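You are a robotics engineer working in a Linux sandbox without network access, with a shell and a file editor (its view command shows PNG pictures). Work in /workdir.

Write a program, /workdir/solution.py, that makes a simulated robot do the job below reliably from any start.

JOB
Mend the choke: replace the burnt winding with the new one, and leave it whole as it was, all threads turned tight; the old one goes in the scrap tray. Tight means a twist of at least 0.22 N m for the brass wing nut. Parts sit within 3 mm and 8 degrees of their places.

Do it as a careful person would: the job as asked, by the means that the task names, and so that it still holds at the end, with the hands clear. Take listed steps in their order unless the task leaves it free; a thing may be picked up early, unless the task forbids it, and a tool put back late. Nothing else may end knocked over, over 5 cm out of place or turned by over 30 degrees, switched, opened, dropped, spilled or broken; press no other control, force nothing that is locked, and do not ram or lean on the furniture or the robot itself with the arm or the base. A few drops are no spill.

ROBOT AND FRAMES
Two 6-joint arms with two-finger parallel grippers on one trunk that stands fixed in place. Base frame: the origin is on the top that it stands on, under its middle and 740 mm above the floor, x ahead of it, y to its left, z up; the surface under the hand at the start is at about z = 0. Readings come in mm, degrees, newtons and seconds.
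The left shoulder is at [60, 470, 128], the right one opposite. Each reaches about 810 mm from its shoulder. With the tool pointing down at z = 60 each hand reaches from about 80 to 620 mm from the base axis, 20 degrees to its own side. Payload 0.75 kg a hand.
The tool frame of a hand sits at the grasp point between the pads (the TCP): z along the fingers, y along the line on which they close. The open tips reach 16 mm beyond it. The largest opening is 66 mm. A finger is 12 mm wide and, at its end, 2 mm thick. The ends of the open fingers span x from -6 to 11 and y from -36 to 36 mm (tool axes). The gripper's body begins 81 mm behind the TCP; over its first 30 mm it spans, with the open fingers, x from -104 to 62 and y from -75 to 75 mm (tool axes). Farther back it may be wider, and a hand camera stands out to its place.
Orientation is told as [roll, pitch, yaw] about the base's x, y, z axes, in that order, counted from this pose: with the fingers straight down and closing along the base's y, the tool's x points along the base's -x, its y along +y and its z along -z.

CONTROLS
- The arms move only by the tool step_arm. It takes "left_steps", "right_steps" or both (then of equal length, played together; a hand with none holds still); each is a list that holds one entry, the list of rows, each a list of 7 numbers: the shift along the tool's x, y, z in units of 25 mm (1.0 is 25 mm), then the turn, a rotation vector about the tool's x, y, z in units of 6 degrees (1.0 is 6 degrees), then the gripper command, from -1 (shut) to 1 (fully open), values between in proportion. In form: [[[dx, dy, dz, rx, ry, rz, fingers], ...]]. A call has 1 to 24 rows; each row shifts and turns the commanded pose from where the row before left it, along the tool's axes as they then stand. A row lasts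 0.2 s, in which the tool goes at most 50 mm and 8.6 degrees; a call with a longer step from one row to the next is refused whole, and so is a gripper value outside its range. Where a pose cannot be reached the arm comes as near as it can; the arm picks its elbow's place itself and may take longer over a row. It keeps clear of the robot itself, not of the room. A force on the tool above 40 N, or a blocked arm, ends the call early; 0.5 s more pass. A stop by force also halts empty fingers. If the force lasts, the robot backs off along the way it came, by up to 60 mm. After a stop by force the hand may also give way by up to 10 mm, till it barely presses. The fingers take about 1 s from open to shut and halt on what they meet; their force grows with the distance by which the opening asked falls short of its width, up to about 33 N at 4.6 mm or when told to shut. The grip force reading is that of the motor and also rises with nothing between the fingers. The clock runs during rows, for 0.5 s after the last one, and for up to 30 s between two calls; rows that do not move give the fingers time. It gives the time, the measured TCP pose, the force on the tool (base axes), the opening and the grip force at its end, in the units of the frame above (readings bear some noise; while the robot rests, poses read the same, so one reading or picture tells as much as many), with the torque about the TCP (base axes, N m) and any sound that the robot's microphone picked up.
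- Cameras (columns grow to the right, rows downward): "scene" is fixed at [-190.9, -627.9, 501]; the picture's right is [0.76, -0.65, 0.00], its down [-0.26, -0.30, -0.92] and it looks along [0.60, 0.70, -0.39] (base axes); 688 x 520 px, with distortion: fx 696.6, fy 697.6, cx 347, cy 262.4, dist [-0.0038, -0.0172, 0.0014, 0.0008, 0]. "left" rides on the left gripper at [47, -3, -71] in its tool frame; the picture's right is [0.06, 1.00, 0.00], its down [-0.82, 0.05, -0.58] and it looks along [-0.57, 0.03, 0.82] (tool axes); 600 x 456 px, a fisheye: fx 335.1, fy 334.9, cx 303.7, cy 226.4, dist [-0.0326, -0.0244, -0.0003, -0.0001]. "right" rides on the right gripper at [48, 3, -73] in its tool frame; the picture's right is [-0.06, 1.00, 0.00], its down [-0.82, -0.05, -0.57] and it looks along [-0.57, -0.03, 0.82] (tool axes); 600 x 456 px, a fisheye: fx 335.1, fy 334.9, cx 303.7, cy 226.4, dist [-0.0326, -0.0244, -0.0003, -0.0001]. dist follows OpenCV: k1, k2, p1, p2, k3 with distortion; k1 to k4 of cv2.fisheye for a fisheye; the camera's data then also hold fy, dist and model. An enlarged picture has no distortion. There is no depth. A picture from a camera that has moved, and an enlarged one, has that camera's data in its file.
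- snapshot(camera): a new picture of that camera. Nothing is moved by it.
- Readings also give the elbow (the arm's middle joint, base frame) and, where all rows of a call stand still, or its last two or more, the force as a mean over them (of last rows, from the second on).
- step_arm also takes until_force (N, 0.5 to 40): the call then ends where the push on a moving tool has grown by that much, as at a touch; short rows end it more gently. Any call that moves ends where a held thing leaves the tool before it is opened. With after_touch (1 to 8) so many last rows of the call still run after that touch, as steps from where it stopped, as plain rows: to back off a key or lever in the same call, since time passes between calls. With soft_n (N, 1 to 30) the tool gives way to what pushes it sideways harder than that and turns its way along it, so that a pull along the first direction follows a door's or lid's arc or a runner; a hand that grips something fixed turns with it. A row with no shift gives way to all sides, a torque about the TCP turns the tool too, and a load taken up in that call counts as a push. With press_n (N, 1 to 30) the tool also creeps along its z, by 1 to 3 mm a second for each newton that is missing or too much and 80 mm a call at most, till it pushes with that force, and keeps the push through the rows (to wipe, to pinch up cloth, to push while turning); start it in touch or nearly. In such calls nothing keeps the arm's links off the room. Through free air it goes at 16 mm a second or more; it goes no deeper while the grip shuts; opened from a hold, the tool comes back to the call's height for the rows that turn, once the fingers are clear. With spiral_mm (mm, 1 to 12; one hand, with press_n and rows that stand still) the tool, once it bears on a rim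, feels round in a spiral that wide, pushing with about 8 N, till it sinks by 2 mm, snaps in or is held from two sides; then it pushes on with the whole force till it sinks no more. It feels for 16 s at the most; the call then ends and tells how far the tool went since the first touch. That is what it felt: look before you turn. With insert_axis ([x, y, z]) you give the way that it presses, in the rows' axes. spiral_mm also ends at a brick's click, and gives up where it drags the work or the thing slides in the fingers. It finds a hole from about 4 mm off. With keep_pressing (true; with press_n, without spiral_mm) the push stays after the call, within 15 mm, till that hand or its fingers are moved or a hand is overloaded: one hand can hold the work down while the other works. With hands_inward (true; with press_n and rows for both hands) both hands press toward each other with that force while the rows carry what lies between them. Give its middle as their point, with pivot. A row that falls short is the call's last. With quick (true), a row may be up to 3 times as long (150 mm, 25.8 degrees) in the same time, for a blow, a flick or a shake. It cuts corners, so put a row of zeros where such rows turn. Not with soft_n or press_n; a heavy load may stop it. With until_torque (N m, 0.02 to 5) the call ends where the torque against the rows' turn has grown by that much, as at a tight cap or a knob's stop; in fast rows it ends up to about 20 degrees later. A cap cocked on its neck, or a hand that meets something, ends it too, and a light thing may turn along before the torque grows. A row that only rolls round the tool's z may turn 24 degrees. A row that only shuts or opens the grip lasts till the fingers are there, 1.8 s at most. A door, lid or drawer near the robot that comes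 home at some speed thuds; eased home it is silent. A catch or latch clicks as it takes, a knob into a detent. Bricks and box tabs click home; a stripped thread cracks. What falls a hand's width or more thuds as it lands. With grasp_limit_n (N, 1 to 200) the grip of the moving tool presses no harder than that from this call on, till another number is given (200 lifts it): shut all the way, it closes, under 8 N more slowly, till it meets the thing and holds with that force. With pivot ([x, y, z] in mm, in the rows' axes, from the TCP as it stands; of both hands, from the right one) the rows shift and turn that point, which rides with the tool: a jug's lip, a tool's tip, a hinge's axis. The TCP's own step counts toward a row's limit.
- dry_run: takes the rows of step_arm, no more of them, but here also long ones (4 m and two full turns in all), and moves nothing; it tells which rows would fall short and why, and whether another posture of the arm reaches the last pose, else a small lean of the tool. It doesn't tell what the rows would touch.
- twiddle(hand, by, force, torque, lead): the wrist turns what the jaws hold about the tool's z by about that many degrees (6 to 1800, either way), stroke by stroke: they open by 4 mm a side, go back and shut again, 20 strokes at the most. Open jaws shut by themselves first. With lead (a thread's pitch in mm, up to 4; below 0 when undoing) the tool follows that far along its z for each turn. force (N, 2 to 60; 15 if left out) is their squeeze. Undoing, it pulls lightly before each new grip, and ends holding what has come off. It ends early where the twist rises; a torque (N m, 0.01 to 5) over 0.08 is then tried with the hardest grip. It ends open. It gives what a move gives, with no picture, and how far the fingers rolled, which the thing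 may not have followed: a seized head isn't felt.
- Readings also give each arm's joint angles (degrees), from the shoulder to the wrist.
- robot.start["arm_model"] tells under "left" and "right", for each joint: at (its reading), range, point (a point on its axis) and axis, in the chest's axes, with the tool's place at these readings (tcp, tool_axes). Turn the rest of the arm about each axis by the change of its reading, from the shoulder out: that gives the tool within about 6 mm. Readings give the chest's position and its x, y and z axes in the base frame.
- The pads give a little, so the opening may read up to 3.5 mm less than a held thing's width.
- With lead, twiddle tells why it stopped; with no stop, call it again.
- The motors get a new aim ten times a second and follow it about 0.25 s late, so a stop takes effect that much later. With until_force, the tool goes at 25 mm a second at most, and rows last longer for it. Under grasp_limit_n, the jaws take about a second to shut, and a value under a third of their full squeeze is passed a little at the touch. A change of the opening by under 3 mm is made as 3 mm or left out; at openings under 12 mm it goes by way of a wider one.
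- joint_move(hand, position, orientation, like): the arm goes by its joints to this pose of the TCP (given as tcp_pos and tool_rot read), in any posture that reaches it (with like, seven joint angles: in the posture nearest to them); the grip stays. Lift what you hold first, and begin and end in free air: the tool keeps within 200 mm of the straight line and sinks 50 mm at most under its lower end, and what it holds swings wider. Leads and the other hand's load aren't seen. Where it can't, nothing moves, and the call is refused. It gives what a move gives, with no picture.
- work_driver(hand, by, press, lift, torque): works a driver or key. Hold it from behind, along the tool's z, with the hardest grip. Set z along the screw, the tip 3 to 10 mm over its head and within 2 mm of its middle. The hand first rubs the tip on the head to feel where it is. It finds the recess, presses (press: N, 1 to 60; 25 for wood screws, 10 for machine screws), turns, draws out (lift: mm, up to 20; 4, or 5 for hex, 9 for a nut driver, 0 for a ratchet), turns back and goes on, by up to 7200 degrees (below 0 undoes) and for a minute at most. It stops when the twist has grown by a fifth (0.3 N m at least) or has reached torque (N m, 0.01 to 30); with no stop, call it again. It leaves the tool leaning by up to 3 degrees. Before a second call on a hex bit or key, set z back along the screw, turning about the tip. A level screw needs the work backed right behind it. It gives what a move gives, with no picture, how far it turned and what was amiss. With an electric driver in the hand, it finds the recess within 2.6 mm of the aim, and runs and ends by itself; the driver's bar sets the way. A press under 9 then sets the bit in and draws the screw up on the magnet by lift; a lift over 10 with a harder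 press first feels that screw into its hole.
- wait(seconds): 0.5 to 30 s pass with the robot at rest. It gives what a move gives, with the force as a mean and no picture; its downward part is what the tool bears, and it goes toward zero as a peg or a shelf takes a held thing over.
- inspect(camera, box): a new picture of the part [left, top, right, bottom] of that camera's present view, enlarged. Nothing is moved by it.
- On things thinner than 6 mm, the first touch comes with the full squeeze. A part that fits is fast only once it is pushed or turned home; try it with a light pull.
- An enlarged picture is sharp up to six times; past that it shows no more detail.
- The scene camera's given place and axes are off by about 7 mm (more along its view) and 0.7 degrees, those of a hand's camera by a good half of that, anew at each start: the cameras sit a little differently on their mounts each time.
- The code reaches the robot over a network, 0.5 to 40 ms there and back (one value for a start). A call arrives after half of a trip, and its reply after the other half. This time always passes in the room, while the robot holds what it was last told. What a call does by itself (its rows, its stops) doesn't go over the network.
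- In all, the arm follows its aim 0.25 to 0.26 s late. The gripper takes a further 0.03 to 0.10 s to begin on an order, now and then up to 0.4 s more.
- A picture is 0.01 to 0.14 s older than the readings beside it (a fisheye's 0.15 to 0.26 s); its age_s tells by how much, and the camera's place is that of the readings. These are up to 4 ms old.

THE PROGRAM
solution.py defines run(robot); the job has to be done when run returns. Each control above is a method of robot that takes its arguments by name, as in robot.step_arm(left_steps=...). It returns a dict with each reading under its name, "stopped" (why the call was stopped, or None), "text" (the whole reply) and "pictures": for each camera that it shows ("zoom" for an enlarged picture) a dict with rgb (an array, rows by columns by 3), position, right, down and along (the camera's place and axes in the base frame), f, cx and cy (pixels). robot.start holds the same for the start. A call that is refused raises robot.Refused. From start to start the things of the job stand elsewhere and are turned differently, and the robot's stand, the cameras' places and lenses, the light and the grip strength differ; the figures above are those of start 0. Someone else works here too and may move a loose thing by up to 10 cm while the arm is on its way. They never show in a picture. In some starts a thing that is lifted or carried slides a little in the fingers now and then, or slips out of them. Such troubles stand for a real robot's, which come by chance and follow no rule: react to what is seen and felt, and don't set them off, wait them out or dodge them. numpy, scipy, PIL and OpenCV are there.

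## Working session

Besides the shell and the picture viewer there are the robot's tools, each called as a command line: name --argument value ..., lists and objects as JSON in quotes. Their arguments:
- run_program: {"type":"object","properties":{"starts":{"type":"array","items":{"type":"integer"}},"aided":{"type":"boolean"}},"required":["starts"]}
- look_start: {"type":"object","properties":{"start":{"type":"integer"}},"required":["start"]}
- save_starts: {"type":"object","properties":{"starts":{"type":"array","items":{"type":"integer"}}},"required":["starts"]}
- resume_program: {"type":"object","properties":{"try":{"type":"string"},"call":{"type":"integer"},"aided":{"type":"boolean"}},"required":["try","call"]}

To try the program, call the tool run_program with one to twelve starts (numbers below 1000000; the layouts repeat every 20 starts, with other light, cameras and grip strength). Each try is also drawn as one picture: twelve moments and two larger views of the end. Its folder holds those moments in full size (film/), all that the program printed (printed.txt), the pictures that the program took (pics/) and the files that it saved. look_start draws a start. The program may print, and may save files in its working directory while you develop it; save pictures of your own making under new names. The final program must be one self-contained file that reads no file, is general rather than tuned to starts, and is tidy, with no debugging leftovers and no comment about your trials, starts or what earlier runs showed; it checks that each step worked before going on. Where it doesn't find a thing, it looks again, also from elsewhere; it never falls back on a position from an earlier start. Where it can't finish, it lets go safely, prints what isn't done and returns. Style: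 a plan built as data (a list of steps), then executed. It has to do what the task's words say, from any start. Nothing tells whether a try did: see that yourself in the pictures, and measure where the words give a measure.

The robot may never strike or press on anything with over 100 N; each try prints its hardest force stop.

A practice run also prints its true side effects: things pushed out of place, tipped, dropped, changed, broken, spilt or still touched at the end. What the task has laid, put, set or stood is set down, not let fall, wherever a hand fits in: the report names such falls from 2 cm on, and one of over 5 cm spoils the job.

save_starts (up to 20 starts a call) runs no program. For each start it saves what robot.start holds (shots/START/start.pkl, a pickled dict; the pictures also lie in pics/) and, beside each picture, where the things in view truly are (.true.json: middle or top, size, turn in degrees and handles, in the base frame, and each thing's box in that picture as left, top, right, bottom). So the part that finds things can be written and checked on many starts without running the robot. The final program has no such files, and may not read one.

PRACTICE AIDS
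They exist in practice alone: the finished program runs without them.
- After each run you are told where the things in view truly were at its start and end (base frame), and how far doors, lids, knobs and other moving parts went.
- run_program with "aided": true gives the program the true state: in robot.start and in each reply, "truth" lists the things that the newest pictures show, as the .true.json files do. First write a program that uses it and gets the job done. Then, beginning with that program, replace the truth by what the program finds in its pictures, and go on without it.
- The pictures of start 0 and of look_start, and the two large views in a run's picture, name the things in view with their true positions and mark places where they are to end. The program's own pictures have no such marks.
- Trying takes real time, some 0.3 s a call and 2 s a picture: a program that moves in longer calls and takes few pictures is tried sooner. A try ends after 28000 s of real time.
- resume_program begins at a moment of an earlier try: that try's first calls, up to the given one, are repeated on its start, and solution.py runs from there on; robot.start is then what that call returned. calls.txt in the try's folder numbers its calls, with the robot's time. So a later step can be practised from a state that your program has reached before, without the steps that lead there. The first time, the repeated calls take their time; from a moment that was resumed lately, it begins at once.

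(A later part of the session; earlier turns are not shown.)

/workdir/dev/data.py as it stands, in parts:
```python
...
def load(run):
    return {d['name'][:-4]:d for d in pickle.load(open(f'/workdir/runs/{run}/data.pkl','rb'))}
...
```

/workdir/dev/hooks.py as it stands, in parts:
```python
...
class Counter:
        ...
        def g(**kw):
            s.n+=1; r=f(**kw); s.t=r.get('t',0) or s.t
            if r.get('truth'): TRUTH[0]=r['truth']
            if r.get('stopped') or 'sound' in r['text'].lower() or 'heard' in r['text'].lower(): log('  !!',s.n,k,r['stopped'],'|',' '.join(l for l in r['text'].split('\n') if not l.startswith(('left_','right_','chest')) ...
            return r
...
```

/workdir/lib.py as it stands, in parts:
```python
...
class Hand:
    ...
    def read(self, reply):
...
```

run_program --starts '[32,41,42,43,44,45,46,50]' --aided true

```text
start 32: the program ran to its end; ended at 840 s after 532 calls; force stops 0; side effects: none; picture: runs/016_start32/film.png
truly, at the start (base frame, mm): winding middle [370.0, 22.0, 49.0], turned -90.0 degrees; winding middle [418.0, 120.0, 23.0], turned 171.0 degrees; winding middle [370.0, -82.0, 49.0], turned -90.0 degrees; laminated iron yoke middle [370.0, -30.0, 85.0], turned -90.0 degrees; clamp bar middle [370.0, -30.0, 101.0], turned -90.0 degrees; white insulating bush middle [370.0, 56.0, 109.0], turned -90.0 degrees; white insulating bush middle [370.0, -116.0, 109.0], turned -90.0 degrees; brass wing nut middle [370.0, 56.0, 124.0], turned -90.0 degrees; brass wing nut middle [370.0, -116.0, 124.0], turned -90.0 degrees; burnt winding middle [370.0, -30.0, 49.0], turned -90.0 degrees; scrap tray top [430.0, -300.0, 4.0], turned -90.0 degrees; choke core middle [370.0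, -30.0, 64.0], turned -90.0 degrees; scrap tray middle [430.0, -300.0, 16.0], turned -90.0 degrees
truly, at the end (base frame, mm): winding middle [370.0, 22.0, 49.0], turned -90.0 degrees; winding middle [370.0, -30.0, 49.0], turned -90.0 degrees; winding middle [370.0, -82.0, 49.0], turned -90.0 degrees; laminated iron yoke middle [370.0, -30.0, 85.0], turned -90.0 degrees; clamp bar middle [371.0, -31.0, 101.0], turned -90.0 degrees; white insulating bush middle [373.0, 131.0, 5.0], turned -103.0 degrees; white insulating bush middle [257.0, -113.0, 5.0], turned -90.0 degrees; brass wing nut middle [340.0, 156.0, 10.0], turned -115.0 degrees; brass wing nut middle [305.0, -187.0, 10.0], turned -91.0 degrees; burnt winding middle [431.0, -299.0, 27.0], turned -90.0 degrees; scrap tray top [430.0, -300.0, 4.0], turned -90.0 degrees; scrap tray middle [430.0, -300.0, 16.0], turned -90.0 degrees; choke core middle [370.0, -30.0, 64.0], turned -90.0 degrees
Stopped: no hand can take the left bush to its place.  Not done: seat left bush, seat left nut, run_down left nut, seat right bush, seat right nut, run_down right nut, tighten left nut, tighten right nut, tighten left nut, clear

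start 41: the program ran to its end; ended at 1450 s after 955 calls; force stops 0; side effects: none; picture: runs/016_start41/film.png
truly, at the start (base frame, mm): winding middle [370.0, 122.0, 49.0], turned -90.0 degrees; winding middle [518.0, 341.0, 23.0], turned 123.0 degrees; winding middle [370.0, 18.0, 49.0], turned -90.0 degrees; laminated iron yoke middle [370.0, 70.0, 85.0], turned -90.0 degrees; clamp bar middle [370.0, 70.0, 101.0], turned -90.0 degrees; white insulating bush middle [370.0, 156.0, 109.0], turned -90.0 degrees; white insulating bush middle [370.0, -16.0, 109.0], turned -90.0 degrees; brass wing nut middle [370.0, 156.0, 124.0], turned -90.0 degrees; brass wing nut middle [370.0, -16.0, 124.0], turned -90.0 degrees; burnt winding middle [370.0, 70.0, 49.0], turned -90.0 degrees; scrap tray top [430.0, -200.0, 4.0], turned -90.0 degrees; choke core middle [370.0, 70.0, 64.0], turned -90.0 degrees; scrap tray middle [430.0, -200.0, 16.0], turned -90.0 degrees
truly, at the end (base frame, mm): winding middle [370.0, 121.0, 49.0], turned -91.0 degrees; winding middle [369.0, 68.0, 49.0], turned 88.0 degrees; winding middle [367.0, 17.0, 49.0], turned -91.0 degrees; laminated iron yoke middle [369.0, 69.0, 85.0], turned -92.0 degrees; clamp bar middle [368.0, 68.0, 101.0], turned -91.0 degrees; white insulating bush middle [371.0, 155.0, 109.0], turned -101.0 degrees; white insulating bush middle [366.0, -17.0, 110.0], turned -102.0 degrees; brass wing nut middle [371.0, 155.0, 124.0], turned 43.0 degrees; brass wing nut middle [367.0, -17.0, 124.0], turned -92.0 degrees; burnt winding middle [429.0, -202.0, 27.0], turned -90.0 degrees; scrap tray top [430.0, -200.0, 4.0], turned -90.0 degrees; scrap tray middle [430.0, -200.0, 16.0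], turned -90.0 degrees; choke core middle [369.0, 69.0, 64.0], turned -91.0 degrees
The choke is mended.

start 42: the program ran to its end; ended at 1422 s after 943 calls; force stops 0; side effects: none; picture: runs/016_start42/film.png
truly, at the start (base frame, mm): winding middle [370.0, 122.0, 49.0], turned -90.0 degrees; winding middle [230.0, 178.0, 23.0], turned -112.0 degrees; winding middle [370.0, 18.0, 49.0], turned -90.0 degrees; laminated iron yoke middle [370.0, 70.0, 85.0], turned -90.0 degrees; clamp bar middle [370.0, 70.0, 101.0], turned -90.0 degrees; white insulating bush middle [370.0, 156.0, 109.0], turned -90.0 degrees; white insulating bush middle [370.0, -16.0, 109.0], turned -90.0 degrees; brass wing nut middle [370.0, 156.0, 124.0], turned -90.0 degrees; brass wing nut middle [370.0, -16.0, 124.0], turned -90.0 degrees; burnt winding middle [370.0, 70.0, 49.0], turned -90.0 degrees; scrap tray top [430.0, -200.0, 4.0], turned -90.0 degrees; choke core middle [370.0, 70.0, 64.0], turned -90.0 degrees; scrap tray middle [430.0, -200.0, 16.0], turned -90.0 degrees
truly, at the end (base frame, mm): winding middle [370.0, 122.0, 49.0], turned -91.0 degrees; winding middle [370.0, 70.0, 49.0], turned -91.0 degrees; winding middle [369.0, 18.0, 49.0], turned -91.0 degrees; laminated iron yoke middle [370.0, 70.0, 85.0], turned -91.0 degrees; clamp bar middle [370.0, 71.0, 101.0], turned -91.0 degrees; white insulating bush middle [371.0, 156.0, 109.0], turned -90.0 degrees; white insulating bush middle [369.0, -16.0, 110.0], turned -115.0 degrees; brass wing nut middle [371.0, 156.0, 124.0], turned 46.0 degrees; brass wing nut middle [369.0, -16.0, 124.0], turned -107.0 degrees; burnt winding middle [430.0, -199.0, 27.0], turned -90.0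 degrees; scrap tray top [430.0, -200.0, 4.0], turned -90.0 degrees; scrap tray middle [430.0, -200.0, 16.0], turned -90.0 degrees; choke core middle [370.0, 70.0, 64.0], turned -91.0 degrees
The choke is mended.

start 43: the program ran to its end; ended at 1413 s after 946 calls; force stops 0; side effects: none; picture: runs/016_start43/film.png
truly, at the start (base frame, mm): winding middle [370.0, 122.0, 49.0], turned -90.0 degrees; winding middle [472.0, 128.0, 23.0], turned 161.0 degrees; winding middle [370.0, 18.0, 49.0], turned -90.0 degrees; laminated iron yoke middle [370.0, 70.0, 85.0], turned -90.0 degrees; clamp bar middle [370.0, 70.0, 101.0], turned -90.0 degrees; white insulating bush middle [370.0, 156.0, 109.0], turned -90.0 degrees; white insulating bush middle [370.0, -16.0, 109.0], turned -90.0 degrees; brass wing nut middle [370.0, 156.0, 124.0], turned -90.0 degrees; brass wing nut middle [370.0, -16.0, 124.0], turned -90.0 degrees; burnt winding middle [370.0, 70.0, 49.0], turned -90.0 degrees; scrap tray top [430.0, -200.0, 4.0], turned -90.0 degrees; choke core middle [370.0, 70.0, 64.0], turned -90.0 degrees; scrap tray middle [430.0, -200.0, 16.0], turned -90.0 degrees
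truly, at the end (base frame, mm): winding middle [370.0, 121.0, 49.0], turned -90.0 degrees; winding middle [370.0, 70.0, 49.0], turned 90.0 degrees; winding middle [369.0, 18.0, 49.0], turned -90.0 degrees; laminated iron yoke middle [370.0, 69.0, 85.0], turned -90.0 degrees; clamp bar middle [370.0, 69.0, 100.0], turned -91.0 degrees; white insulating bush middle [371.0, 155.0, 109.0], turned -91.0 degrees; white insulating bush middle [369.0, -16.0, 110.0], turned -79.0 degrees; brass wing nut middle [370.0, 156.0, 124.0], turned 141.0 degrees; brass wing nut middle [369.0, -16.0, 124.0], turned -108.0 degrees; burnt winding middle [430.0, -198.0, 27.0], turned -90.0 degrees; scrap tray top [430.0, -200.0, 4.0], turned -90.0 degrees; scrap tray middle [430.0, -200.0, 16.0], turned -90.0 degrees; choke core middle [370.0, 70.0, 64.0], turned -90.0 degrees
The choke is mended.

start 44: the program ran to its end; ended at 1525 s after 1024 calls; force stops 0; side effects: none; picture: runs/016_start44/film.png
truly, at the start (base frame, mm): winding middle [370.0, 122.0, 49.0], turned -90.0 degrees; winding middle [477.0, 216.0, 23.0], turned -171.0 degrees; winding middle [370.0, 18.0, 49.0], turned -90.0 degrees; laminated iron yoke middle [370.0, 70.0, 85.0], turned -90.0 degrees; clamp bar middle [370.0, 70.0, 101.0], turned -90.0 degrees; white insulating bush middle [370.0, 156.0, 109.0], turned -90.0 degrees; white insulating bush middle [370.0, -16.0, 109.0], turned -90.0 degrees; brass wing nut middle [370.0, 156.0, 124.0], turned -90.0 degrees; brass wing nut middle [370.0, -16.0, 124.0], turned -90.0 degrees; burnt winding middle [370.0, 70.0, 49.0], turned -90.0 degrees; scrap tray top [430.0, -200.0, 4.0], turned -90.0 degrees; choke core middle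 [370.0, 70.0, 64.0], turned -90.0 degrees; scrap tray middle [430.0, -200.0, 16.0], turned -90.0 degrees
truly, at the end (base frame, mm): winding middle [370.0, 122.0, 49.0], turned -90.0 degrees; winding middle [370.0, 70.0, 49.0], turned 90.0 degrees; winding middle [370.0, 18.0, 49.0], turned -90.0 degrees; laminated iron yoke middle [370.0, 70.0, 85.0], turned -90.0 degrees; clamp bar middle [370.0, 69.0, 101.0], turned -90.0 degrees; white insulating bush middle [370.0, 156.0, 109.0], turned -91.0 degrees; white insulating bush middle [369.0, -16.0, 110.0], turned -159.0 degrees; brass wing nut middle [370.0, 156.0, 124.0], turned 98.0 degrees; brass wing nut middle [370.0, -16.0, 124.0], turned -148.0 degrees; burnt winding middle [431.0, -200.0, 27.0], turned -90.0 degrees; scrap tray top [430.0, -200.0, 4.0], turned -90.0 degrees; scrap tray middle [430.0, -200.0, 16.0], turned -90.0 degrees; choke core middle [370.0, 70.0, 64.0], turned -90.0 degrees
The choke is mended.

start 45: the program ran to its end; ended at 1379 s after 930 calls; force stops 0; side effects: none; picture: runs/016_start45/film.png
truly, at the start (base frame, mm): winding middle [270.0, 72.0, 49.0], turned -90.0 degrees; winding middle [412.0, 149.0, 23.0], turned -174.0 degrees; winding middle [270.0, -32.0, 49.0], turned -90.0 degrees; laminated iron yoke middle [270.0, 20.0, 85.0], turned -90.0 degrees; clamp bar middle [270.0, 20.0, 101.0], turned -90.0 degrees; white insulating bush middle [270.0, 106.0, 109.0], turned -90.0 degrees; white insulating bush middle [270.0, -66.0, 109.0], turned -90.0 degrees; brass wing nut middle [270.0, 106.0, 124.0], turned -90.0 degrees; brass wing nut middle [270.0, -66.0, 124.0], turned -90.0 degrees; burnt winding middle [270.0, 20.0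, 49.0], turned -90.0 degrees; scrap tray top [330.0, -250.0, 4.0], turned -90.0 degrees; scrap tray middle [330.0, -250.0, 16.0], turned -90.0 degrees; choke core middle [270.0, 20.0, 64.0], turned -90.0 degrees
truly, at the end (base frame, mm): winding middle [270.0, 73.0, 49.0], turned -90.0 degrees; winding middle [270.0, 21.0, 49.0], turned 90.0 degrees; winding middle [270.0, -31.0, 49.0], turned -90.0 degrees; laminated iron yoke middle [269.0, 21.0, 85.0], turned -90.0 degrees; clamp bar middle [269.0, 21.0, 101.0], turned -90.0 degrees; white insulating bush middle [270.0, 106.0, 109.0], turned -90.0 degrees; white insulating bush middle [269.0, -66.0, 110.0], turned -150.0 degrees; brass wing nut middle [270.0, 107.0, 124.0], turned 92.0 degrees; brass wing nut middle [270.0, -65.0, 124.0], turned -133.0 degrees; burnt winding middle [330.0, -250.0, 27.0], turned -90.0 degrees; scrap tray top [330.0, -250.0, 4.0], turned -90.0 degrees; scrap tray middle [330.0, -250.0, 16.0], turned -90.0 degrees; choke core middle [270.0, 21.0, 64.0], turned -90.0 degrees
The choke is mended.

start 46: the program ran to its end; ended at 1547 s after 1004 calls; force stops 0; side effects: none; picture: runs/016_start46/film.png
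truly, at the start (base frame, mm): winding middle [370.0, 122.0, 49.0], turned -90.0 degrees; winding middle [495.0, 266.0, 23.0], turned -100.0 degrees; winding middle [370.0, 18.0, 49.0], turned -90.0 degrees; laminated iron yoke middle [370.0, 70.0, 85.0], turned -90.0 degrees; clamp bar middle [370.0, 70.0, 101.0], turned -90.0 degrees; white insulating bush middle [370.0, 156.0, 109.0], turned -90.0 degrees; white insulating bush middle [370.0, -16.0, 109.0], turned -90.0 degrees; brass wing nut middle [370.0, 156.0, 124.0], turned -90.0 degrees; brass wing nut middle [370.0, -16.0, 124.0], turned -90.0 degrees; burnt winding middle [370.0, 70.0, 49.0], turned -90.0 degrees; scrap tray top [430.0, -200.0, 4.0], turned -90.0 degrees; choke core middle [370.0, 70.0, 64.0], turned -90.0 degrees; scrap tray middle [430.0, -200.0, 16.0], turned -90.0 degrees
truly, at the end (base frame, mm): winding middle [369.0, 122.0, 49.0], turned -91.0 degrees; winding middle [369.0, 70.0, 49.0], turned -91.0 degrees; winding middle [368.0, 18.0, 49.0], turned -91.0 degrees; laminated iron yoke middle [369.0, 70.0, 85.0], turned -91.0 degrees; clamp bar middle [369.0, 70.0, 101.0], turned -91.0 degrees; white insulating bush middle [369.0, 156.0, 109.0], turned -91.0 degrees; white insulating bush middle [367.0, -16.0, 110.0], turned -114.0 degrees; brass wing nut middle [370.0, 156.0, 124.0], turned 72.0 degrees; brass wing nut middle [368.0, -16.0, 124.0], turned -106.0 degrees; scrap tray middle [430.0, -200.0, 16.0], turned -90.0 degrees; choke core middle [369.0, 70.0, 64.0], turned -91.0 degrees
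The choke is mended.

start 50: the program ran to its end; ended at 903 s after 572 calls; force stops 0; side effects: none; picture: runs/016_start50/film.png
truly, at the start (base frame, mm): winding middle [320.0, 72.0, 49.0], turned -90.0 degrees; winding middle [508.0, 230.0, 23.0], turned -96.0 degrees; winding middle [320.0, -32.0, 49.0], turned -90.0 degrees; laminated iron yoke middle [320.0, 20.0, 85.0], turned -90.0 degrees; clamp bar middle [320.0, 20.0, 101.0], turned -90.0 degrees; white insulating bush middle [320.0, 106.0, 109.0], turned -90.0 degrees; white insulating bush middle [320.0, -66.0, 109.0], turned -90.0 degrees; brass wing nut middle [320.0, 106.0, 124.0], turned -90.0 degrees; brass wing nut middle [320.0, -66.0, 124.0], turned -90.0 degrees; burnt winding middle [320.0, 20.0, 49.0], turned -90.0 degrees; scrap tray top [380.0, -250.0, 4.0], turned -90.0 degrees; choke core middle [320.0, 20.0, 64.0], turned -90.0 degrees; scrap tray middle [380.0, -250.0, 16.0], turned -90.0 degrees
truly, at the end (base frame, mm): winding middle [320.0, 72.0, 49.0], turned -90.0 degrees; winding middle [320.0, 20.0, 49.0], turned -90.0 degrees; winding middle [320.0, -32.0, 49.0], turned -90.0 degrees; laminated iron yoke middle [320.0, 20.0, 85.0], turned -90.0 degrees; clamp bar middle [289.0, 128.0, 62.0], turned -57.0 degrees; white insulating bush middle [251.0, 206.0, 5.0], turned -86.0 degrees; white insulating bush middle [203.0, -90.0, 5.0], turned -93.0 degrees; brass wing nut middle [410.0, 158.0, 10.0], turned -114.0 degrees; brass wing nut middle [259.0, -141.0, 10.0], turned -94.0 degrees; burnt winding middle [381.0, -249.0, 27.0], turned -90.0 degrees; scrap tray top [380.0, -250.0, 4.0], turned -90.0 degrees; scrap tray middle [380.0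, -250.0, 16.0], turned -90.0 degrees; choke core middle [320.0, 20.0, 64.0], turned -90.0 degrees
Stopped: the bar is not to be seen.  Not done: seat bar, seat left bush, seat left nut, run_down left nut, seat right bush, seat right nut, run_down right nut, tighten left nut, tighten right nut, tighten left nut, clear
```

```bash
cd /workdir && for s in 32 41 42 43 44 45 46 50; do echo == $s; grep -n "AGAIN\|!!\|END" runs/016_start$s/log.txt | grep -v "torque grew" | cut -c1-130; done
```

```text
== 32
527:AGAIN the left bush is not seen at its place
542:END call 532 t 840.3
== 41
281:  !! 283 step_arm stopped in row 7 (left hand): the held thing left the tool; the commanded pose is now the measured one | t: 
283:AGAIN the left hand was stopped
815:AGAIN the right hand cannot reach its place
946:END call 955 t 1450.5
== 42
934:END call 943 t 1422.1
== 43
942:END call 946 t 1412.5
== 44
888:AGAIN the right hand cannot reach its place
1027:END call 1024 t 1524.6
== 45
918:END call 930 t 1378.8
== 46
991:END call 1004 t 1546.6
== 50
516:  !! 512 step_arm stopped in row 19 (left hand): the held thing left the tool; the commanded pose is now the measured one | t:
518:AGAIN the left hand was stopped
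578:END call 572 t 903.3
```

```bash
cd /workdir && for s in 41 42 44; do echo == $s; awk '/STEP tighten/{f=1} f' runs/016_start$s/log.txt | grep "STEP\|stroke\|!!\|see " | awk '/STEP/{printf "\n%s %s: ",$2,$3} /stroke/{gsub(/[\[\]]/," "); printf "%s>%.0f(%s,%s) ",$2,$3,$8,$5} /!!/{printf "STOP "} /see /{for(i=1;i<=NF;i++) if($i=="yaw") printf "{%s} ",$(i+1)}'; echo; done
```

```text
== 41

tighten left: {88.1} {87.3} 160.00>160(0.07,12.80) {-71.6} 160.00>159(0.07,12.80) 141.87>142(0.05,12.80) {-11.6} 160.00>160(0.09,12.80) {-170.9} STOP 160.00>125(-0.08,13.00) 4>2(0.17,13.00) 4>4(0.19,13.00) 4>4(0.23,13.10) 4>4(0.29,13.10) 4>4(0.3,13.10) 4>4(0.28,13.10) 4>4(0.27,13.10) 4>3(0.28,13.10) 4>4(0.37,13.30) 4>3(0.44,13.30) 4>4(0.47,13.30) 4>4(0.39,13.30) 4>4(0.43,13.30) 4>4(0.42,13.30) 4>3(0.54,13.30) {41.7} 
tighten right: {-85.4} {-85.2} 160.00>160(0.12,12.80) {143.5} 160.00>159(0.16,12.40) {6.0} 160.00>159(0.21,13.00) {-120.7} {-120.2} {-120.2} STOP 149.01>64(-0.16,12.60) 4>2(0.16,12.40) 4>4(0.16,12.40) 4>4(0.18,12.40) 4>4(0.2,12.40) 4>4(0.21,12.40) 4>4(0.2,12.60) 4>4(0.21,12.60) 4>4(0.21,12.60) 4>4(0.24,12.60) 4>4(0.21,12.60) 4>4(0.22,12.60) 4>4(0.2,12.60) 4>4(0.26,12.60) 4>4(0.27,12.60) 4>4(0.29,12.60) 4>4(0.23,12.60) 4>4(0.27,12.60) 4>4(0.23,12.60) 4>4(0.24,12.60) 4>4(0.26,12.60) 4>4(0.28,12.60) 4>4(0.29,12.60) 4>4(0.23,12.60) 4>4(0.23,12.80) 4>4(0.31,12.80) 4>4(0.26,12.80) 4>4(0.23,12.80) {93.0} STOP 160.00>29(-0.06,13.00) 4>2(0.23,13.00) 4>4(0.32,13.00) 4>4(0.26,13.00) 4>4(0.31,13.00) 4>4(0.27,13.00) 4>4(0.28,13.00) 4>4(0.31,13.00) 4>4(0.32,13.00) 4>4(0.29,13.00) 4>4(0.32,13.00) 4>4(0.32,13.00) 4>4(0.36,13.00) 4>4(0.33,13.00) 4>4(0.34,13.00) 4>4(0.27,13.00) 4>4(0.35,13.10) 4>4(0.31,13.10) 4>4(0.33,13.10) 4>4(0.32,13.10) 4>4(0.33,13.10) 4>4(0.38,13.10) 4>4(0.34,13.10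) 4>4(0.36,13.10) 4>4(0.38,13.10) 4>4(0.35,13.10) 4>4(0.37,13.10) 4>4(0.36,13.10) 4>4(0.36,13.10) 4>4(0.37,13.10) 4>4(0.36,13.10) 4>4(0.41,13.10) 4>4(0.41,13.10) 4>4(0.4,13.10) 4>4(0.32,13.10) 4>4(0.38,13.10) 4>4(0.42,13.10) 4>4(0.43,13.10) 4>4(0.44,13.10) 4>4(0.42,13.10) {-57.8} STOP 160.00>23(-0.08,12.60) 4>2(0.4,12.60) 4>4(0.43,12.60) 4>4(0.41,12.60) 4>4(0.41,12.60) 4>4(0.44,12.80) 4>4(0.41,12.80) 4>4(0.47,12.80) 4>4(0.42,12.80) 4>4(0.47,12.80) 4>3(0.68,12.80) {-92.6} 
tighten left: {43.2} {42.6} STOP 160.00>23(0.01,12.40) 4>2(0.48,12.60) 4>2(1.15,13.00) {42.8} 
clear call: 
== 42

tighten left: {89.5} {89.0} 160.00>160(0.07,12.90) {-70.2} 160.00>160(0.06,12.90) 144.10>144(0.03,12.90) {-11.5} 160.00>159(0.06,12.90) {-172.0} STOP 160.00>112(-0.06,12.40) 4>3(0.17,12.40) 4>4(0.16,12.40) 4>4(0.18,12.40) 4>4(0.25,12.70) 4>4(0.25,12.70) 4>4(0.28,12.70) 4>4(0.26,12.70) 4>4(0.37,12.70) 4>4(0.35,12.70) 4>4(0.4,12.70) 4>4(0.4,12.70) 4>4(0.4,12.70) 4>4(0.42,12.70) 4>4(0.49,12.70) 4>4(0.53,12.90) {44.0} 
tighten right: {-85.3} {-85.3} 160.00>160(0.08,12.90) {143.4} 160.00>159(0.11,12.70) {3.2} 160.00>159(0.16,12.90) {-135.8} STOP 160.00>86(-0.12,12.70) 4>2(0.17,12.40) 4>4(0.25,12.40) 4>4(0.23,12.40) 4>4(0.22,12.40) 4>4(0.21,12.40) 4>4(0.24,12.40) 4>4(0.24,12.70) 4>4(0.23,12.70) 4>4(0.15,12.70) 4>4(0.26,12.70) 4>4(0.27,12.70) 4>4(0.28,12.70) 4>4(0.24,12.70) 4>4(0.26,12.70) 4>4(0.21,12.70) 4>4(0.28,12.70) 4>4(0.23,12.70) 4>4(0.21,12.70) 4>4(0.29,12.70) 4>4(0.24,12.70) 4>4(0.29,12.70) 4>4(0.19,12.70) 4>4(0.25,12.70) 4>4(0.27,12.70) {66.9} STOP 155.78>28(-0.1,12.90) 4>3(0.22,12.90) 4>4(0.25,12.90) 4>4(0.25,13.10) 4>4(0.33,13.10) 4>4(0.25,13.10) 4>4(0.26,13.10) 4>4(0.26,13.10) 4>4(0.29,13.10) 4>4(0.3,13.10) 4>4(0.29,13.10) 4>4(0.31,13.10) 4>4(0.33,13.10) 4>4(0.31,13.10) 4>4(0.3,13.10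) 4>4(0.33,13.10) 4>4(0.32,13.10) 4>4(0.3,13.10) 4>4(0.33,13.10) 4>4(0.33,13.10) 4>4(0.37,13.10) 4>4(0.28,13.10) 4>4(0.35,13.10) 4>4(0.32,13.10) 4>4(0.36,13.10) 4>4(0.42,13.10) 4>4(0.34,13.10) 4>4(0.34,13.10) 4>4(0.4,13.10) 4>4(0.37,13.10) 4>4(0.36,13.10) 4>4(0.4,13.10) 4>4(0.38,13.10) 4>4(0.39,13.10) 4>4(0.41,13.10) 4>4(0.41,13.10) 4>4(0.39,13.10) 4>4(0.39,13.10) 4>4(0.42,13.10) {-79.4} STOP 160.00>28(-0.07,12.90) 4>2(0.36,13.10) 4>4(0.4,13.10) 4>4(0.44,13.30) 4>4(0.42,13.30) 4>4(0.43,13.30) 4>4(0.48,13.30) 4>4(0.46,13.30) 4>4(0.49,13.30) 4>4(0.49,13.30) 4>3(0.59,14.30) {-107.1} 
tighten left: {45.9} {45.2} STOP 160.00>28(-0.01,12.90) 4>2(0.37,13.10) 4>4(0.52,13.60) {46.0} 
clear call: 
== 44

tighten left: {-93.7} {-94.2} 160.00>159(0.06,12.80) {106.5} 160.00>160(0.05,12.80) 140.29>140(0.05,12.80) {168.1} 160.00>159(0.08,12.80) {8.8} 160.00>160(0.07,12.80) {-150.9} STOP 160.00>91(-0.07,12.80) 4>2(0.16,13.00) 4>4(0.23,13.00) 4>4(0.24,13.00) 4>4(0.33,13.00) 4>4(0.38,13.00) 4>4(0.32,13.20) 4>4(0.35,13.20) 4>4(0.35,13.50) 4>4(0.37,13.50) 4>4(0.36,13.50) 4>4(0.33,13.50) 4>4(0.37,13.50) 4>4(0.41,13.50) 4>4(0.44,13.50) 4>4(0.49,13.50) 4>4(0.51,13.50) {91.8} 
tighten right: {-86.1} {-85.8} 160.00>159(0.11,12.50) {137.1} 160.00>159(0.07,12.50) {-1.7} 160.00>159(0.14,13.00) {-134.1} {-134.2} {-134.4} STOP 142.02>75(-0.12,12.50) 4>3(0.17,12.50) 4>4(0.2,12.50) 4>4(0.2,12.50) 4>4(0.16,12.50) 4>4(0.19,12.50) 4>4(0.19,12.50) 4>4(0.18,12.50) 4>4(0.22,12.50) 4>4(0.2,12.50) 4>4(0.25,12.50) 4>4(0.2,12.50) 4>4(0.22,12.50) 4>4(0.21,12.50) 4>4(0.22,12.50) 4>4(0.25,12.50) 4>4(0.23,12.50) 4>4(0.24,12.50) 4>4(0.23,12.50) 4>4(0.26,12.50) 4>4(0.21,12.50) 4>4(0.22,12.50) 4>4(0.22,12.50) 4>4(0.22,12.50) {83.6} STOP 160.00>24(-0.05,12.50) 4>3(0.26,12.50) 4>4(0.26,12.50) 4>4(0.25,12.50) 4>4(0.23,12.50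) 4>4(0.24,12.50) 4>4(0.22,12.50) 4>4(0.24,12.50) 4>4(0.29,12.50) 4>4(0.25,12.50) 4>4(0.24,12.50) 4>4(0.25,12.50) 4>4(0.27,12.50) 4>4(0.26,12.50) 4>4(0.25,12.50) 4>4(0.27,12.50) 4>4(0.28,12.50) 4>4(0.31,12.50) 4>4(0.3,12.50) 4>4(0.32,12.50) 4>4(0.27,12.50) 4>4(0.31,12.80) 4>4(0.31,12.80) 4>4(0.33,12.80) 4>4(0.29,12.80) 4>4(0.33,12.80) 4>4(0.36,12.80) 4>4(0.35,12.80) 4>4(0.34,12.80) 4>4(0.32,12.80) 4>4(0.34,12.80) 4>4(0.35,12.80) 4>4(0.36,12.80) 4>4(0.33,12.80) 4>4(0.35,12.80) 4>4(0.36,12.80) 4>4(0.38,12.80) 4>4(0.37,12.80) 4>4(0.37,12.80) 4>4(0.37,12.80) 4>4(0.4,12.80) {-73.5} STOP 160.00>22(-0.11,12.50) 4>2(0.34,12.80) 4>4(0.38,12.80) 4>4(0.37,12.80) 4>4(0.37,12.80) 4>4(0.4,12.80) 4>4(0.45,12.80) 4>4(0.36,12.80) 4>4(0.4,12.80) 4>4(0.42,12.80) 4>4(0.4,12.80) 4>4(0.44,12.80) 4>4(0.45,12.80) 4>4(0.45,12.80) 4>4(0.44,12.80) 4>4(0.38,12.80) 4>4(0.43,12.80) 4>4(0.44,12.80) 4>4(0.46,12.80) 4>4(0.48,12.80) 4>4(0.43,12.80) 4>4(0.52,12.80) {-152.5} 
tighten left: {93.7} {93.0} STOP 160.00>27(-0.03,13.00) 4>2(0.32,13.00) 4>4(0.5,13.50) 4>3(0.72,13.80) {93.7} 
clear call: 
```

```bash
cd /workdir && cat > dev/stack.py <<'EOF'
import sys,pickle,numpy as np,re
for run in sys.argv[1:]:
    D=pickle.load(open(f'/workdir/runs/{run}/data.pkl','rb'))
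    log=open(f'/workdir/runs/{run}/log.txt').read()
    steps=[(int(m.group(2)),m.group(1)) for m in re.finditer(r'STEP (.*) call (\d+)',log)]
    print('==',run); last=None; first=[c for c,n in steps if n.startswith('run_down left')][0]
    for k,d in enumerate(D):
        st=[n for c,n in steps if c<=d['call']][-1]
        nxt=[n for c,n in steps if c<=D[k+1]['call']][-1] if k+1<len(D) else None
        if not(k==3 or d['call']>first and (st.startswith(('tighten','snug')) or nxt!=st)): continue
        tr=d['truth']; g=lambda n:sorted([t for t in tr if t['name'].startswith(n) and 'centre' in t],key=lambda t:-t['centre'][1])
        f=lambda ts:' '.join('%s%.2f/%.0f'%('LR'[int(t['centre'][1]<g('choke')[0]['centre'][1])],t['centre'][2],t['yaw']) for t in ts)
        bar=g('clamp')
        print('%-20s'%st,d['call'],'nut',f(g('brass')),'| bush',f(g('white')),'| bar',bar and (bar[0]['centre'][2],bar[0]['tilt']),'yoke',[t['centre'][2] for t in g('lamin')])
EOF
python3 dev/stack.py 012_start20 016_start41 016_start44; python3 -c "
import pickle;D=pickle.load(open('/workdir/runs/016_start44/data.pkl','rb'));print([t for t in D[-1]['truth'] if t['name'].startswith('brass')][0])"
```

```text
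== 012_start20
undo left nut        27 nut L124.00/-90 R124.00/-90 | bush L109.00/-90 R109.00/-90 | bar (101.0, 0) yoke [85.0]
run_down left nut    578 nut L125.00/92 R10.00/-91 | bush L110.00/-90 R5.00/-90 | bar (101.0, 0) yoke [85.0]
seat right bush      618 nut L125.00/-89 R10.00/-91 | bush L110.00/-90 R137.00/-90 | bar (101.0, 0) yoke [85.0]
seat right nut       662 nut L125.00/-89 R141.00/-90 | bush L110.00/-90 R110.00/-90 | bar (101.0, 0) yoke [85.0]
snug right nut       669 nut L125.00/-89 R130.00/-90 | bush L110.00/-90 R110.00/-90 | bar (101.0, 0) yoke [85.0]
snug right nut       672 nut L125.00/-89 R130.00/-90 | bush L110.00/-90 R110.00/-90 | bar (101.0, 0) yoke [85.0]
snug right nut       674 nut L125.00/-89 R130.00/-90 | bush L110.00/-90 R110.00/-90 | bar (101.0, 0) yoke [85.0]
snug right nut       679 nut L125.00/-89 R129.00/91 | bush L110.00/-90 R110.00/-90 | bar (101.0, 0) yoke [85.0]
snug right nut       684 nut L125.00/-89 R129.00/-88 | bush L110.00/-90 R110.00/-90 | bar (101.0, 0) yoke [85.0]
snug right nut       690 nut L125.00/-89 R128.00/92 | bush L110.00/-90 R110.00/-90 | bar (101.0, 0) yoke [85.0]
snug right nut       696 nut L125.00/-89 R128.00/-87 | bush L110.00/-90 R110.00/-90 | bar (101.0, 0) yoke [85.0]
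snug right nut       701 nut L125.00/-89 R127.00/95 | bush L110.00/-90 R110.00/-90 | bar (101.0, 0) yoke [85.0]
snug right nut       705 nut L125.00/-89 R127.00/-84 | bush L110.00/-90 R110.00/-90 | bar (101.0, 0) yoke [85.0]
snug right nut       711 nut L125.00/-89 R127.00/97 | bush L110.00/-90 R110.00/-90 | bar (101.0, 0) yoke [85.0]
snug right nut       716 nut L125.00/-89 R126.00/-83 | bush L110.00/-90 R110.00/-90 | bar (101.0, 0) yoke [85.0]
snug right nut       724 nut L125.00/-89 R126.00/99 | bush L110.00/-90 R110.00/-90 | bar (101.0, 0) yoke [85.0]
snug right nut       730 nut L125.00/-89 R125.00/-80 | bush L110.00/-90 R110.00/-90 | bar (101.0, 0) yoke [85.0]
snug right nut       735 nut L125.00/-89 R125.00/101 | bush L110.00/-90 R110.00/-90 | bar (101.0, 0) yoke [85.0]
snug right nut       741 nut L125.00/-89 R124.00/-79 | bush L110.00/-90 R110.00/-90 | bar (101.0, 0) yoke [85.0]
snug right nut       745 nut L125.00/-89 R124.00/-162 | bush L110.00/-90 R109.00/-90 | bar (101.0, 0) yoke [85.0]
tighten left nut     751 nut L125.00/-89 R124.00/-12 | bush L110.00/-90 R110.00/-90 | bar (101.0, 0) yoke [85.0]
tighten left nut     755 nut L125.00/-89 R124.00/-12 | bush L110.00/-90 R110.00/-90 | bar (101.0, 0) yoke [85.0]
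tighten left nut     763 nut L125.00/151 R124.00/-12 | bush L110.00/-90 R110.00/-90 | bar (101.0, 0) yoke [85.0]
tighten left nut     771 nut L124.00/-87 R124.00/-12 | bush L109.00/-90 R110.00/-90 | bar (101.0, 0) yoke [85.0]
tighten right nut    780 nut L124.00/-131 R124.00/-12 | bush L109.00/-90 R110.00/-90 | bar (101.0, 0) yoke [85.0]
tighten right nut    784 nut L124.00/-131 R124.00/-12 | bush L109.00/-90 R110.00/-90 | bar (101.0, 0) yoke [85.0]
tighten left nut     793 nut L124.00/-131 R124.00/-123 | bush L109.00/-90 R109.00/-90 | bar (100.0, 0) yoke [85.0]
tighten left nut     797 nut L124.00/-131 R124.00/-123 | bush L109.00/-90 R109.00/-90 | bar (100.0, 0) yoke [85.0]
clear                806 nut L124.00/-131 R124.00/-123 | bush L109.00/-91 R109.00/-90 | bar (100.0, 0) yoke [85.0]
== 016_start41
undo left nut        26 nut L124.00/-90 R124.00/-90 | bush L109.00/-90 R109.00/-90 | bar (101.0, 0) yoke [85.0]
run_down left nut    610 nut L126.00/-90 R10.00/-93 | bush L110.00/-90 R5.00/-90 | bar (101.0, 0) yoke [85.0]
seat right bush      643 nut L126.00/90 R10.00/-93 | bush L110.00/-90 R140.00/-90 | bar (101.0, 0) yoke [85.0]
seat right nut       679 nut L126.00/90 R143.00/-90 | bush L110.00/-99 R110.00/-90 | bar (101.0, 0) yoke [85.0]
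run_down right nut   733 nut L126.00/90 R126.00/96 | bush L110.00/-99 R110.00/-90 | bar (101.0, 0) yoke [85.0]
tighten left nut     740 nut L126.00/90 R126.00/-83 | bush L110.00/-99 R110.00/-90 | bar (101.0, 0) yoke [85.0]
tighten left nut     744 nut L126.00/90 R126.00/-83 | bush L110.00/-99 R110.00/-90 | bar (101.0, 0) yoke [85.0]
tighten left nut     746 nut L126.00/90 R126.00/-83 | bush L110.00/-99 R110.00/-90 | bar (101.0, 0) yoke [85.0]
tighten left nut     752 nut L125.00/-70 R126.00/-83 | bush L110.00/-99 R110.00/-90 | bar (101.0, 0) yoke [85.0]
tighten left nut     762 nut L124.00/-10 R126.00/-83 | bush L110.00/-99 R110.00/-90 | bar (101.0, 0) yoke [85.0]
tighten left nut     768 nut L124.00/-169 R126.00/-83 | bush L109.00/-100 R110.00/-90 | bar (101.0, 0) yoke [85.0]
tighten right nut    791 nut L124.00/43 R126.00/-84 | bush L109.00/-100 R112.00/-90 | bar (101.0, 1) yoke [86.0]
tighten right nut    796 nut L124.00/43 R126.00/-84 | bush L109.00/-100 R112.00/-90 | bar (101.0, 1) yoke [86.0]
tighten right nut    798 nut L124.00/43 R126.00/-84 | bush L109.00/-100 R112.00/-90 | bar (101.0, 1) yoke [86.0]
tighten right nut    807 nut L124.00/44 R126.00/145 | bush L109.00/-100 R111.00/-102 | bar (101.0, 1) yoke [86.0]
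tighten right nut    814 nut L124.00/44 R125.00/8 | bush L109.00/-100 R111.00/-102 | bar (101.0, 1) yoke [85.0]
tighten right nut    821 nut L124.00/44 R125.00/-119 | bush L109.00/-100 R110.00/-102 | bar (101.0, 0) yoke [85.0]
tighten right nut    830 nut L124.00/44 R125.00/-119 | bush L109.00/-100 R110.00/-102 | bar (101.0, 0) yoke [85.0]
tighten right nut    832 nut L124.00/44 R125.00/-119 | bush L109.00/-100 R110.00/-102 | bar (101.0, 0) yoke [85.0]
tighten right nut    865 nut L124.00/44 R124.00/94 | bush L109.00/-101 R110.00/-102 | bar (101.0, 0) yoke [85.0]
tighten right nut    912 nut L124.00/44 R124.00/-57 | bush L109.00/-101 R110.00/-102 | bar (101.0, 0) yoke [85.0]
tighten left nut     933 nut L124.00/43 R124.00/-92 | bush L109.00/-101 R110.00/-102 | bar (101.0, 0) yoke [85.0]
tighten left nut     937 nut L124.00/43 R124.00/-92 | bush L109.00/-101 R110.00/-102 | bar (101.0, 0) yoke [85.0]
tighten left nut     939 nut L124.00/43 R124.00/-92 | bush L109.00/-101 R110.00/-102 | bar (101.0, 0) yoke [85.0]
clear                952 nut L124.00/43 R124.00/-92 | bush L109.00/-101 R110.00/-102 | bar (101.0, 0) yoke [85.0]
== 016_start44
undo left nut        26 nut L124.00/-90 R124.00/-90 | bush L109.00/-90 R109.00/-90 | bar (101.0, 0) yoke [85.0]
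run_down left nut    662 nut L126.00/90 R10.00/-94 | bush L110.00/-90 R5.00/-90 | bar (101.0, 0) yoke [85.0]
seat right bush      692 nut L126.00/-89 R10.00/-94 | bush L110.00/-90 R136.00/-90 | bar (101.0, 0) yoke [85.0]
seat right nut       726 nut L126.00/-89 R140.00/-90 | bush L110.00/-90 R110.00/-90 | bar (101.0, 0) yoke [85.0]
run_down right nut   787 nut L126.00/-89 R127.00/98 | bush L110.00/-90 R110.00/-89 | bar (101.0, 0) yoke [85.0]
tighten left nut     796 nut L126.00/-89 R126.00/-81 | bush L110.00/-90 R110.00/-89 | bar (101.0, 0) yoke [85.0]
tighten left nut     800 nut L126.00/-89 R126.00/-81 | bush L110.00/-90 R110.00/-89 | bar (101.0, 0) yoke [85.0]
tighten left nut     802 nut L126.00/-89 R126.00/-81 | bush L110.00/-90 R110.00/-89 | bar (101.0, 0) yoke [85.0]
tighten left nut     809 nut L126.00/112 R126.00/-81 | bush L110.00/-90 R110.00/-89 | bar (101.0, 0) yoke [85.0]
tighten left nut     820 nut L125.00/173 R126.00/-81 | bush L110.00/-90 R110.00/-89 | bar (101.0, 0) yoke [85.0]
tighten left nut     826 nut L124.00/14 R126.00/-81 | bush L110.00/-90 R110.00/-89 | bar (101.0, 0) yoke [85.0]
tighten left nut     832 nut L124.00/-146 R126.00/-81 | bush L109.00/-90 R111.00/-89 | bar (101.0, 1) yoke [85.0]
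tighten right nut    855 nut L124.00/96 R126.00/-81 | bush L109.00/-90 R112.00/-89 | bar (101.0, 1) yoke [86.0]
tighten right nut    859 nut L124.00/96 R126.00/-81 | bush L109.00/-90 R112.00/-89 | bar (101.0, 1) yoke [86.0]
tighten right nut    861 nut L124.00/96 R126.00/-81 | bush L109.00/-90 R112.00/-89 | bar (101.0, 1) yoke [86.0]
tighten right nut    868 nut L124.00/98 R126.00/142 | bush L109.00/-90 R111.00/-159 | bar (101.0, 1) yoke [86.0]
tighten right nut    874 nut L124.00/98 R125.00/3 | bush L109.00/-90 R111.00/-159 | bar (101.0, 1) yoke [85.0]
tighten right nut    883 nut L124.00/98 R125.00/-129 | bush L109.00/-90 R111.00/-159 | bar (101.0, 0) yoke [85.0]
tighten right nut    891 nut L124.00/98 R125.00/-129 | bush L109.00/-90 R111.00/-159 | bar (101.0, 0) yoke [85.0]
tighten right nut    893 nut L124.00/98 R125.00/-129 | bush L109.00/-90 R111.00/-159 | bar (101.0, 0) yoke [85.0]
tighten right nut    924 nut L124.00/98 R125.00/88 | bush L109.00/-91 R110.00/-160 | bar (101.0, 0) yoke [85.0]
tighten right nut    973 nut L124.00/98 R124.00/-68 | bush L109.00/-91 R110.00/-159 | bar (101.0, 0) yoke [85.0]
tighten left nut     1004 nut L124.00/98 R124.00/-148 | bush L109.00/-91 R110.00/-159 | bar (101.0, 0) yoke [85.0]
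tighten left nut     1008 nut L124.00/98 R124.00/-148 | bush L109.00/-91 R110.00/-159 | bar (101.0, 0) yoke [85.0]
tighten left nut     1010 nut L124.00/98 R124.00/-148 | bush L109.00/-91 R110.00/-159 | bar (101.0, 0) yoke [85.0]
clear                1021 nut L124.00/98 R124.00/-148 | bush L109.00/-91 R110.00/-159 | bar (101.0, 0) yoke [85.0]
{'name': 'brass wing nut', 'centre': [370.0, 156.0, 124.0], 'size': [34.0, 14.0, 20.0], 'yaw': 98.0, 'tilt': 0, 'foot_top_z': [114.0, 134.0]}
```

```bash
cd /workdir && grep -n -A14 "STEP undo right" runs/016_start41/log.txt | cut -c1-120; grep -n "STEP undo right" runs/016_start41/log.txt; sed -n '135,162p' runs/016_start41/calls.txt | tr '\n' ';'
```

```text
159:STEP undo right nut call 151 t 240.3
160-   drive l t=247 mv [-187.8  118.6  202.8] miss [-1.94  0.96  2.4  -0.29 -0.51 -0.25] dq [ 0.12 -0.77  0.15 -0.05  0
161-   drive r t=251 mv [ 93.4 311.8 -78.8] miss [-0.46 -0.68  3.98  0.18 -0.29  0.21] dq [ 0.05 -0.5   0.16 -0.14  0.03
162-  locate 0.68 499.59 [ 1.08 -0.74  4.1  -0.19  0.67 -0.  ]
163-  see right nut 0.74 161.20 [-0.06 -0.43  0.53 -0.23  0.06 -0.35] o027.jpg err [-0.4  0.   0.2] ttilt 0 at [365.8 -2
164-  locate 0.77 68.08 [ 0.35  0.22 -2.07  0.06  0.31 -0.26]
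165-  see right nut 0.79 38.09 [-0.08 -0.11 -0.89  0.08 -0.03  0.38] o028.jpg err [-0.1  0.1 -0.7] ttilt 0 at [366.1 -24
166-   drive r t=256 mv [  1.9  -0.3 -34.3] miss [-0.77  0.03 -2.   -0.34  0.19 -0.05] dq [ 0.08  0.28 -0.14 -0.04  0.25
167-  shut 12.80
168-  stroke -180.00 -157.70 -30.40 12.80 [-0.05 -0.08 -0.06] 114.08
169-  locate 0.75 166.69 [-0.63 -0.59 -0.21 -0.11 -0.03 -0.12]
170-  see right nut 0.75 62.49 [ 0.15  0.12  0.67  0.13  0.18 21.04] o029.jpg err [-0.   0.2  0.5] ttilt 0 at [366.1 -24
171-   drive r t=267 mv [ 0.1 -0.8  3.6] miss [ 0.55  0.8  -2.22 -0.02  0.12 -0.01] dq [-0.03  0.39 -0.28  0.09 -0.02 -0
172-   drive r t=269 mv [-0.6 -0.8  2.2] miss [ 0.45 -0.24 -3.42 -0.27  0.05 -0.11] dq [-0.01  0.23  0.24 -0.12 -0.22  0
173-   drive r t=270 mv [-0.4  0.2  3.4] miss [ 1.65  1.3   4.36  0.43 -0.41 -0.11] dq [-0.03  0.15 -1.1  -0.1   0.37  0
159:STEP undo right nut call 151 t 240.3
135 219.7 s step_arm;136 221.1 s step_arm;137 222.6 s step_arm;138 225.3 s step_arm;139 225.4 s snapshot;140 225.4 s inspect;141 229.5 s step_arm;142 229.5 s snapshot;143 229.6 s inspect;144 232.3 s step_arm;145 234.7 s step_arm;146 236.4 s step_arm;147 237.3 s step_arm;148 238.5 s step_arm;149 240.3 s step_arm;150 240.3 s snapshot;151 240.4 s inspect;152 241.8 s step_arm;153 246.8 s step_arm;154 250.9 s step_arm;155 250.9 s snapshot;156 251.0 s inspect;157 253.6 s step_arm;158 253.7 s snapshot;159 256.3 s step_arm;160 257.8 s step_arm;161 260.7 s step_arm;162 262.2 s step_arm;
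```

```bash
cd /workdir && for s in 32 41 42 43 44 45 46 50; do for n in left right; do awk "/STEP undo $n/{f=1} f" runs/016_start$s/log.txt | awk '/stroke/{c++} c==1 && /see /{print; exit}' | sed 's/o0.*//' | awk '{printf "%s %s  ", $2,$NF}'; done; echo; done
cat > solution.py <<'EOF'
def run(robot):
    def go(d,n):
        out=[]
        for k in range(n):
            r=robot.step_arm(right_steps=[[[0,0,0,0,0,d/6,-1],[0]*6+[-1],[0]*6+[-1]]])
            out.append('%.0f:%.2f'%(r['right_joint angles'][6],r['right_wrist_torque'][2]))
            if abs(r['right_wrist_torque'][2])>0.65: break
        print(' '.join(out))
    go(-5,10); go(5,36); go(-5,36)
EOF
```

```text
left 7.39]  right 20.97]  
left 7.96]  right 21.04]  
left 8.36]  right ]  
left 8.67]  right -2.45]  
left 8.49]  right 21.16]  
left ]  right 21.39]  
left -7.55]  right 21.28]  
left ]  right 21.58]  
```

resume_program --try "016_start41" --call 160 --aided true

```text
start 41: the program ran to its end; ended at 342 s after 82 calls; force stops 0; side effects: ch nut is still touched; picture: runs/017_start41/film.png
truly, at the start (base frame, mm): winding middle [370.0, 122.0, 49.0], turned -90.0 degrees; winding middle [518.0, 341.0, 23.0], turned 123.0 degrees; winding middle [370.0, 18.0, 49.0], turned -90.0 degrees; laminated iron yoke middle [370.0, 70.0, 85.0], turned -90.0 degrees; clamp bar middle [370.0, 70.0, 101.0], turned -90.0 degrees; white insulating bush middle [370.0, 156.0, 109.0], turned -90.0 degrees; white insulating bush middle [370.0, -16.0, 109.0], turned -90.0 degrees; brass wing nut middle [370.0, 156.0, 124.0], turned -90.0 degrees; brass wing nut middle [370.0, -16.0, 124.0], turned -90.0 degrees; burnt winding middle [370.0, 70.0, 49.0], turned -90.0 degrees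; scrap tray top [430.0, -200.0, 4.0], turned -90.0 degrees; choke core middle [370.0, 70.0, 64.0], turned -90.0 degrees; scrap tray middle [430.0, -200.0, 16.0], turned -90.0 degrees
truly, at the end (base frame, mm): winding middle [371.0, 117.0, 49.0], turned -89.0 degrees; winding middle [518.0, 341.0, 23.0], turned 123.0 degrees; winding middle [373.0, 13.0, 49.0], turned -89.0 degrees; laminated iron yoke middle [372.0, 65.0, 85.0], turned -89.0 degrees; clamp bar middle [372.0, 66.0, 101.0], turned -89.0 degrees; white insulating bush middle [443.0, 216.0, 5.0], turned -90.0 degrees; white insulating bush middle [374.0, -20.0, 110.0], turned -89.0 degrees; brass wing nut middle [339.0, 245.0, 10.0], turned -113.0 degrees; brass wing nut middle [374.0, -21.0, 124.0], turned 70.0 degrees; burnt winding middle [372.0, 65.0, 49.0], turned -89.0 degrees; scrap tray top [430.0, -200.0, 4.0], turned -90.0 degrees; choke core middle [372.0, 65.0, 64.0], turned -89.0 degrees; scrap tray middle [430.0, -200.0, 16.0], turned -90.0 degrees
145:-0.10 140:-0.07 135:-0.13 130:-0.06 125:-0.08 120:-0.05 115:-0.06 110:-0.06 105:-0.05 100:-0.11
104:0.05 109:0.05 114:0.04 119:0.08 124:0.09 129:0.07 134:0.07 139:0.08 144:0.08 149:0.09 154:0.07 159:0.02 164:0.04 169:0.06 174:0.04 175:0.03 175:0.00 175:0.05 175:0.04 175:0.08 175:0.05 175:0.04 175:-0.02 175:0.03 175:0.03 175:-0.03 175:0.00 175:0.04 175:0.04 175:0.09 175:0.01 175:0.03 175:-0.04 175:0.00 175:0.01 175:0.02
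171:-0.02 166:-0.10 160:-0.08 156:-0.03 150:-0.11 146:-0.08 140:-0.12 136:-0.03 131:-0.09 125:-0.08 121:-0.04 116:-0.04 111:-0.07 106:-0.07 101:-0.03 96:-0.05 90:-0.03 86:-0.08 81:-0.07 76:-0.03 71:-0.06 66:-0.04 61:-0.08 56:-0.06 51:-0.08 46:-0.09 41:-0.09 36:-0.07 31:-0.14 26:-0.11 21:-0.07 16:-0.06 11:-0.09 6:-0.10 1:-0.07 -4:-0.02
```

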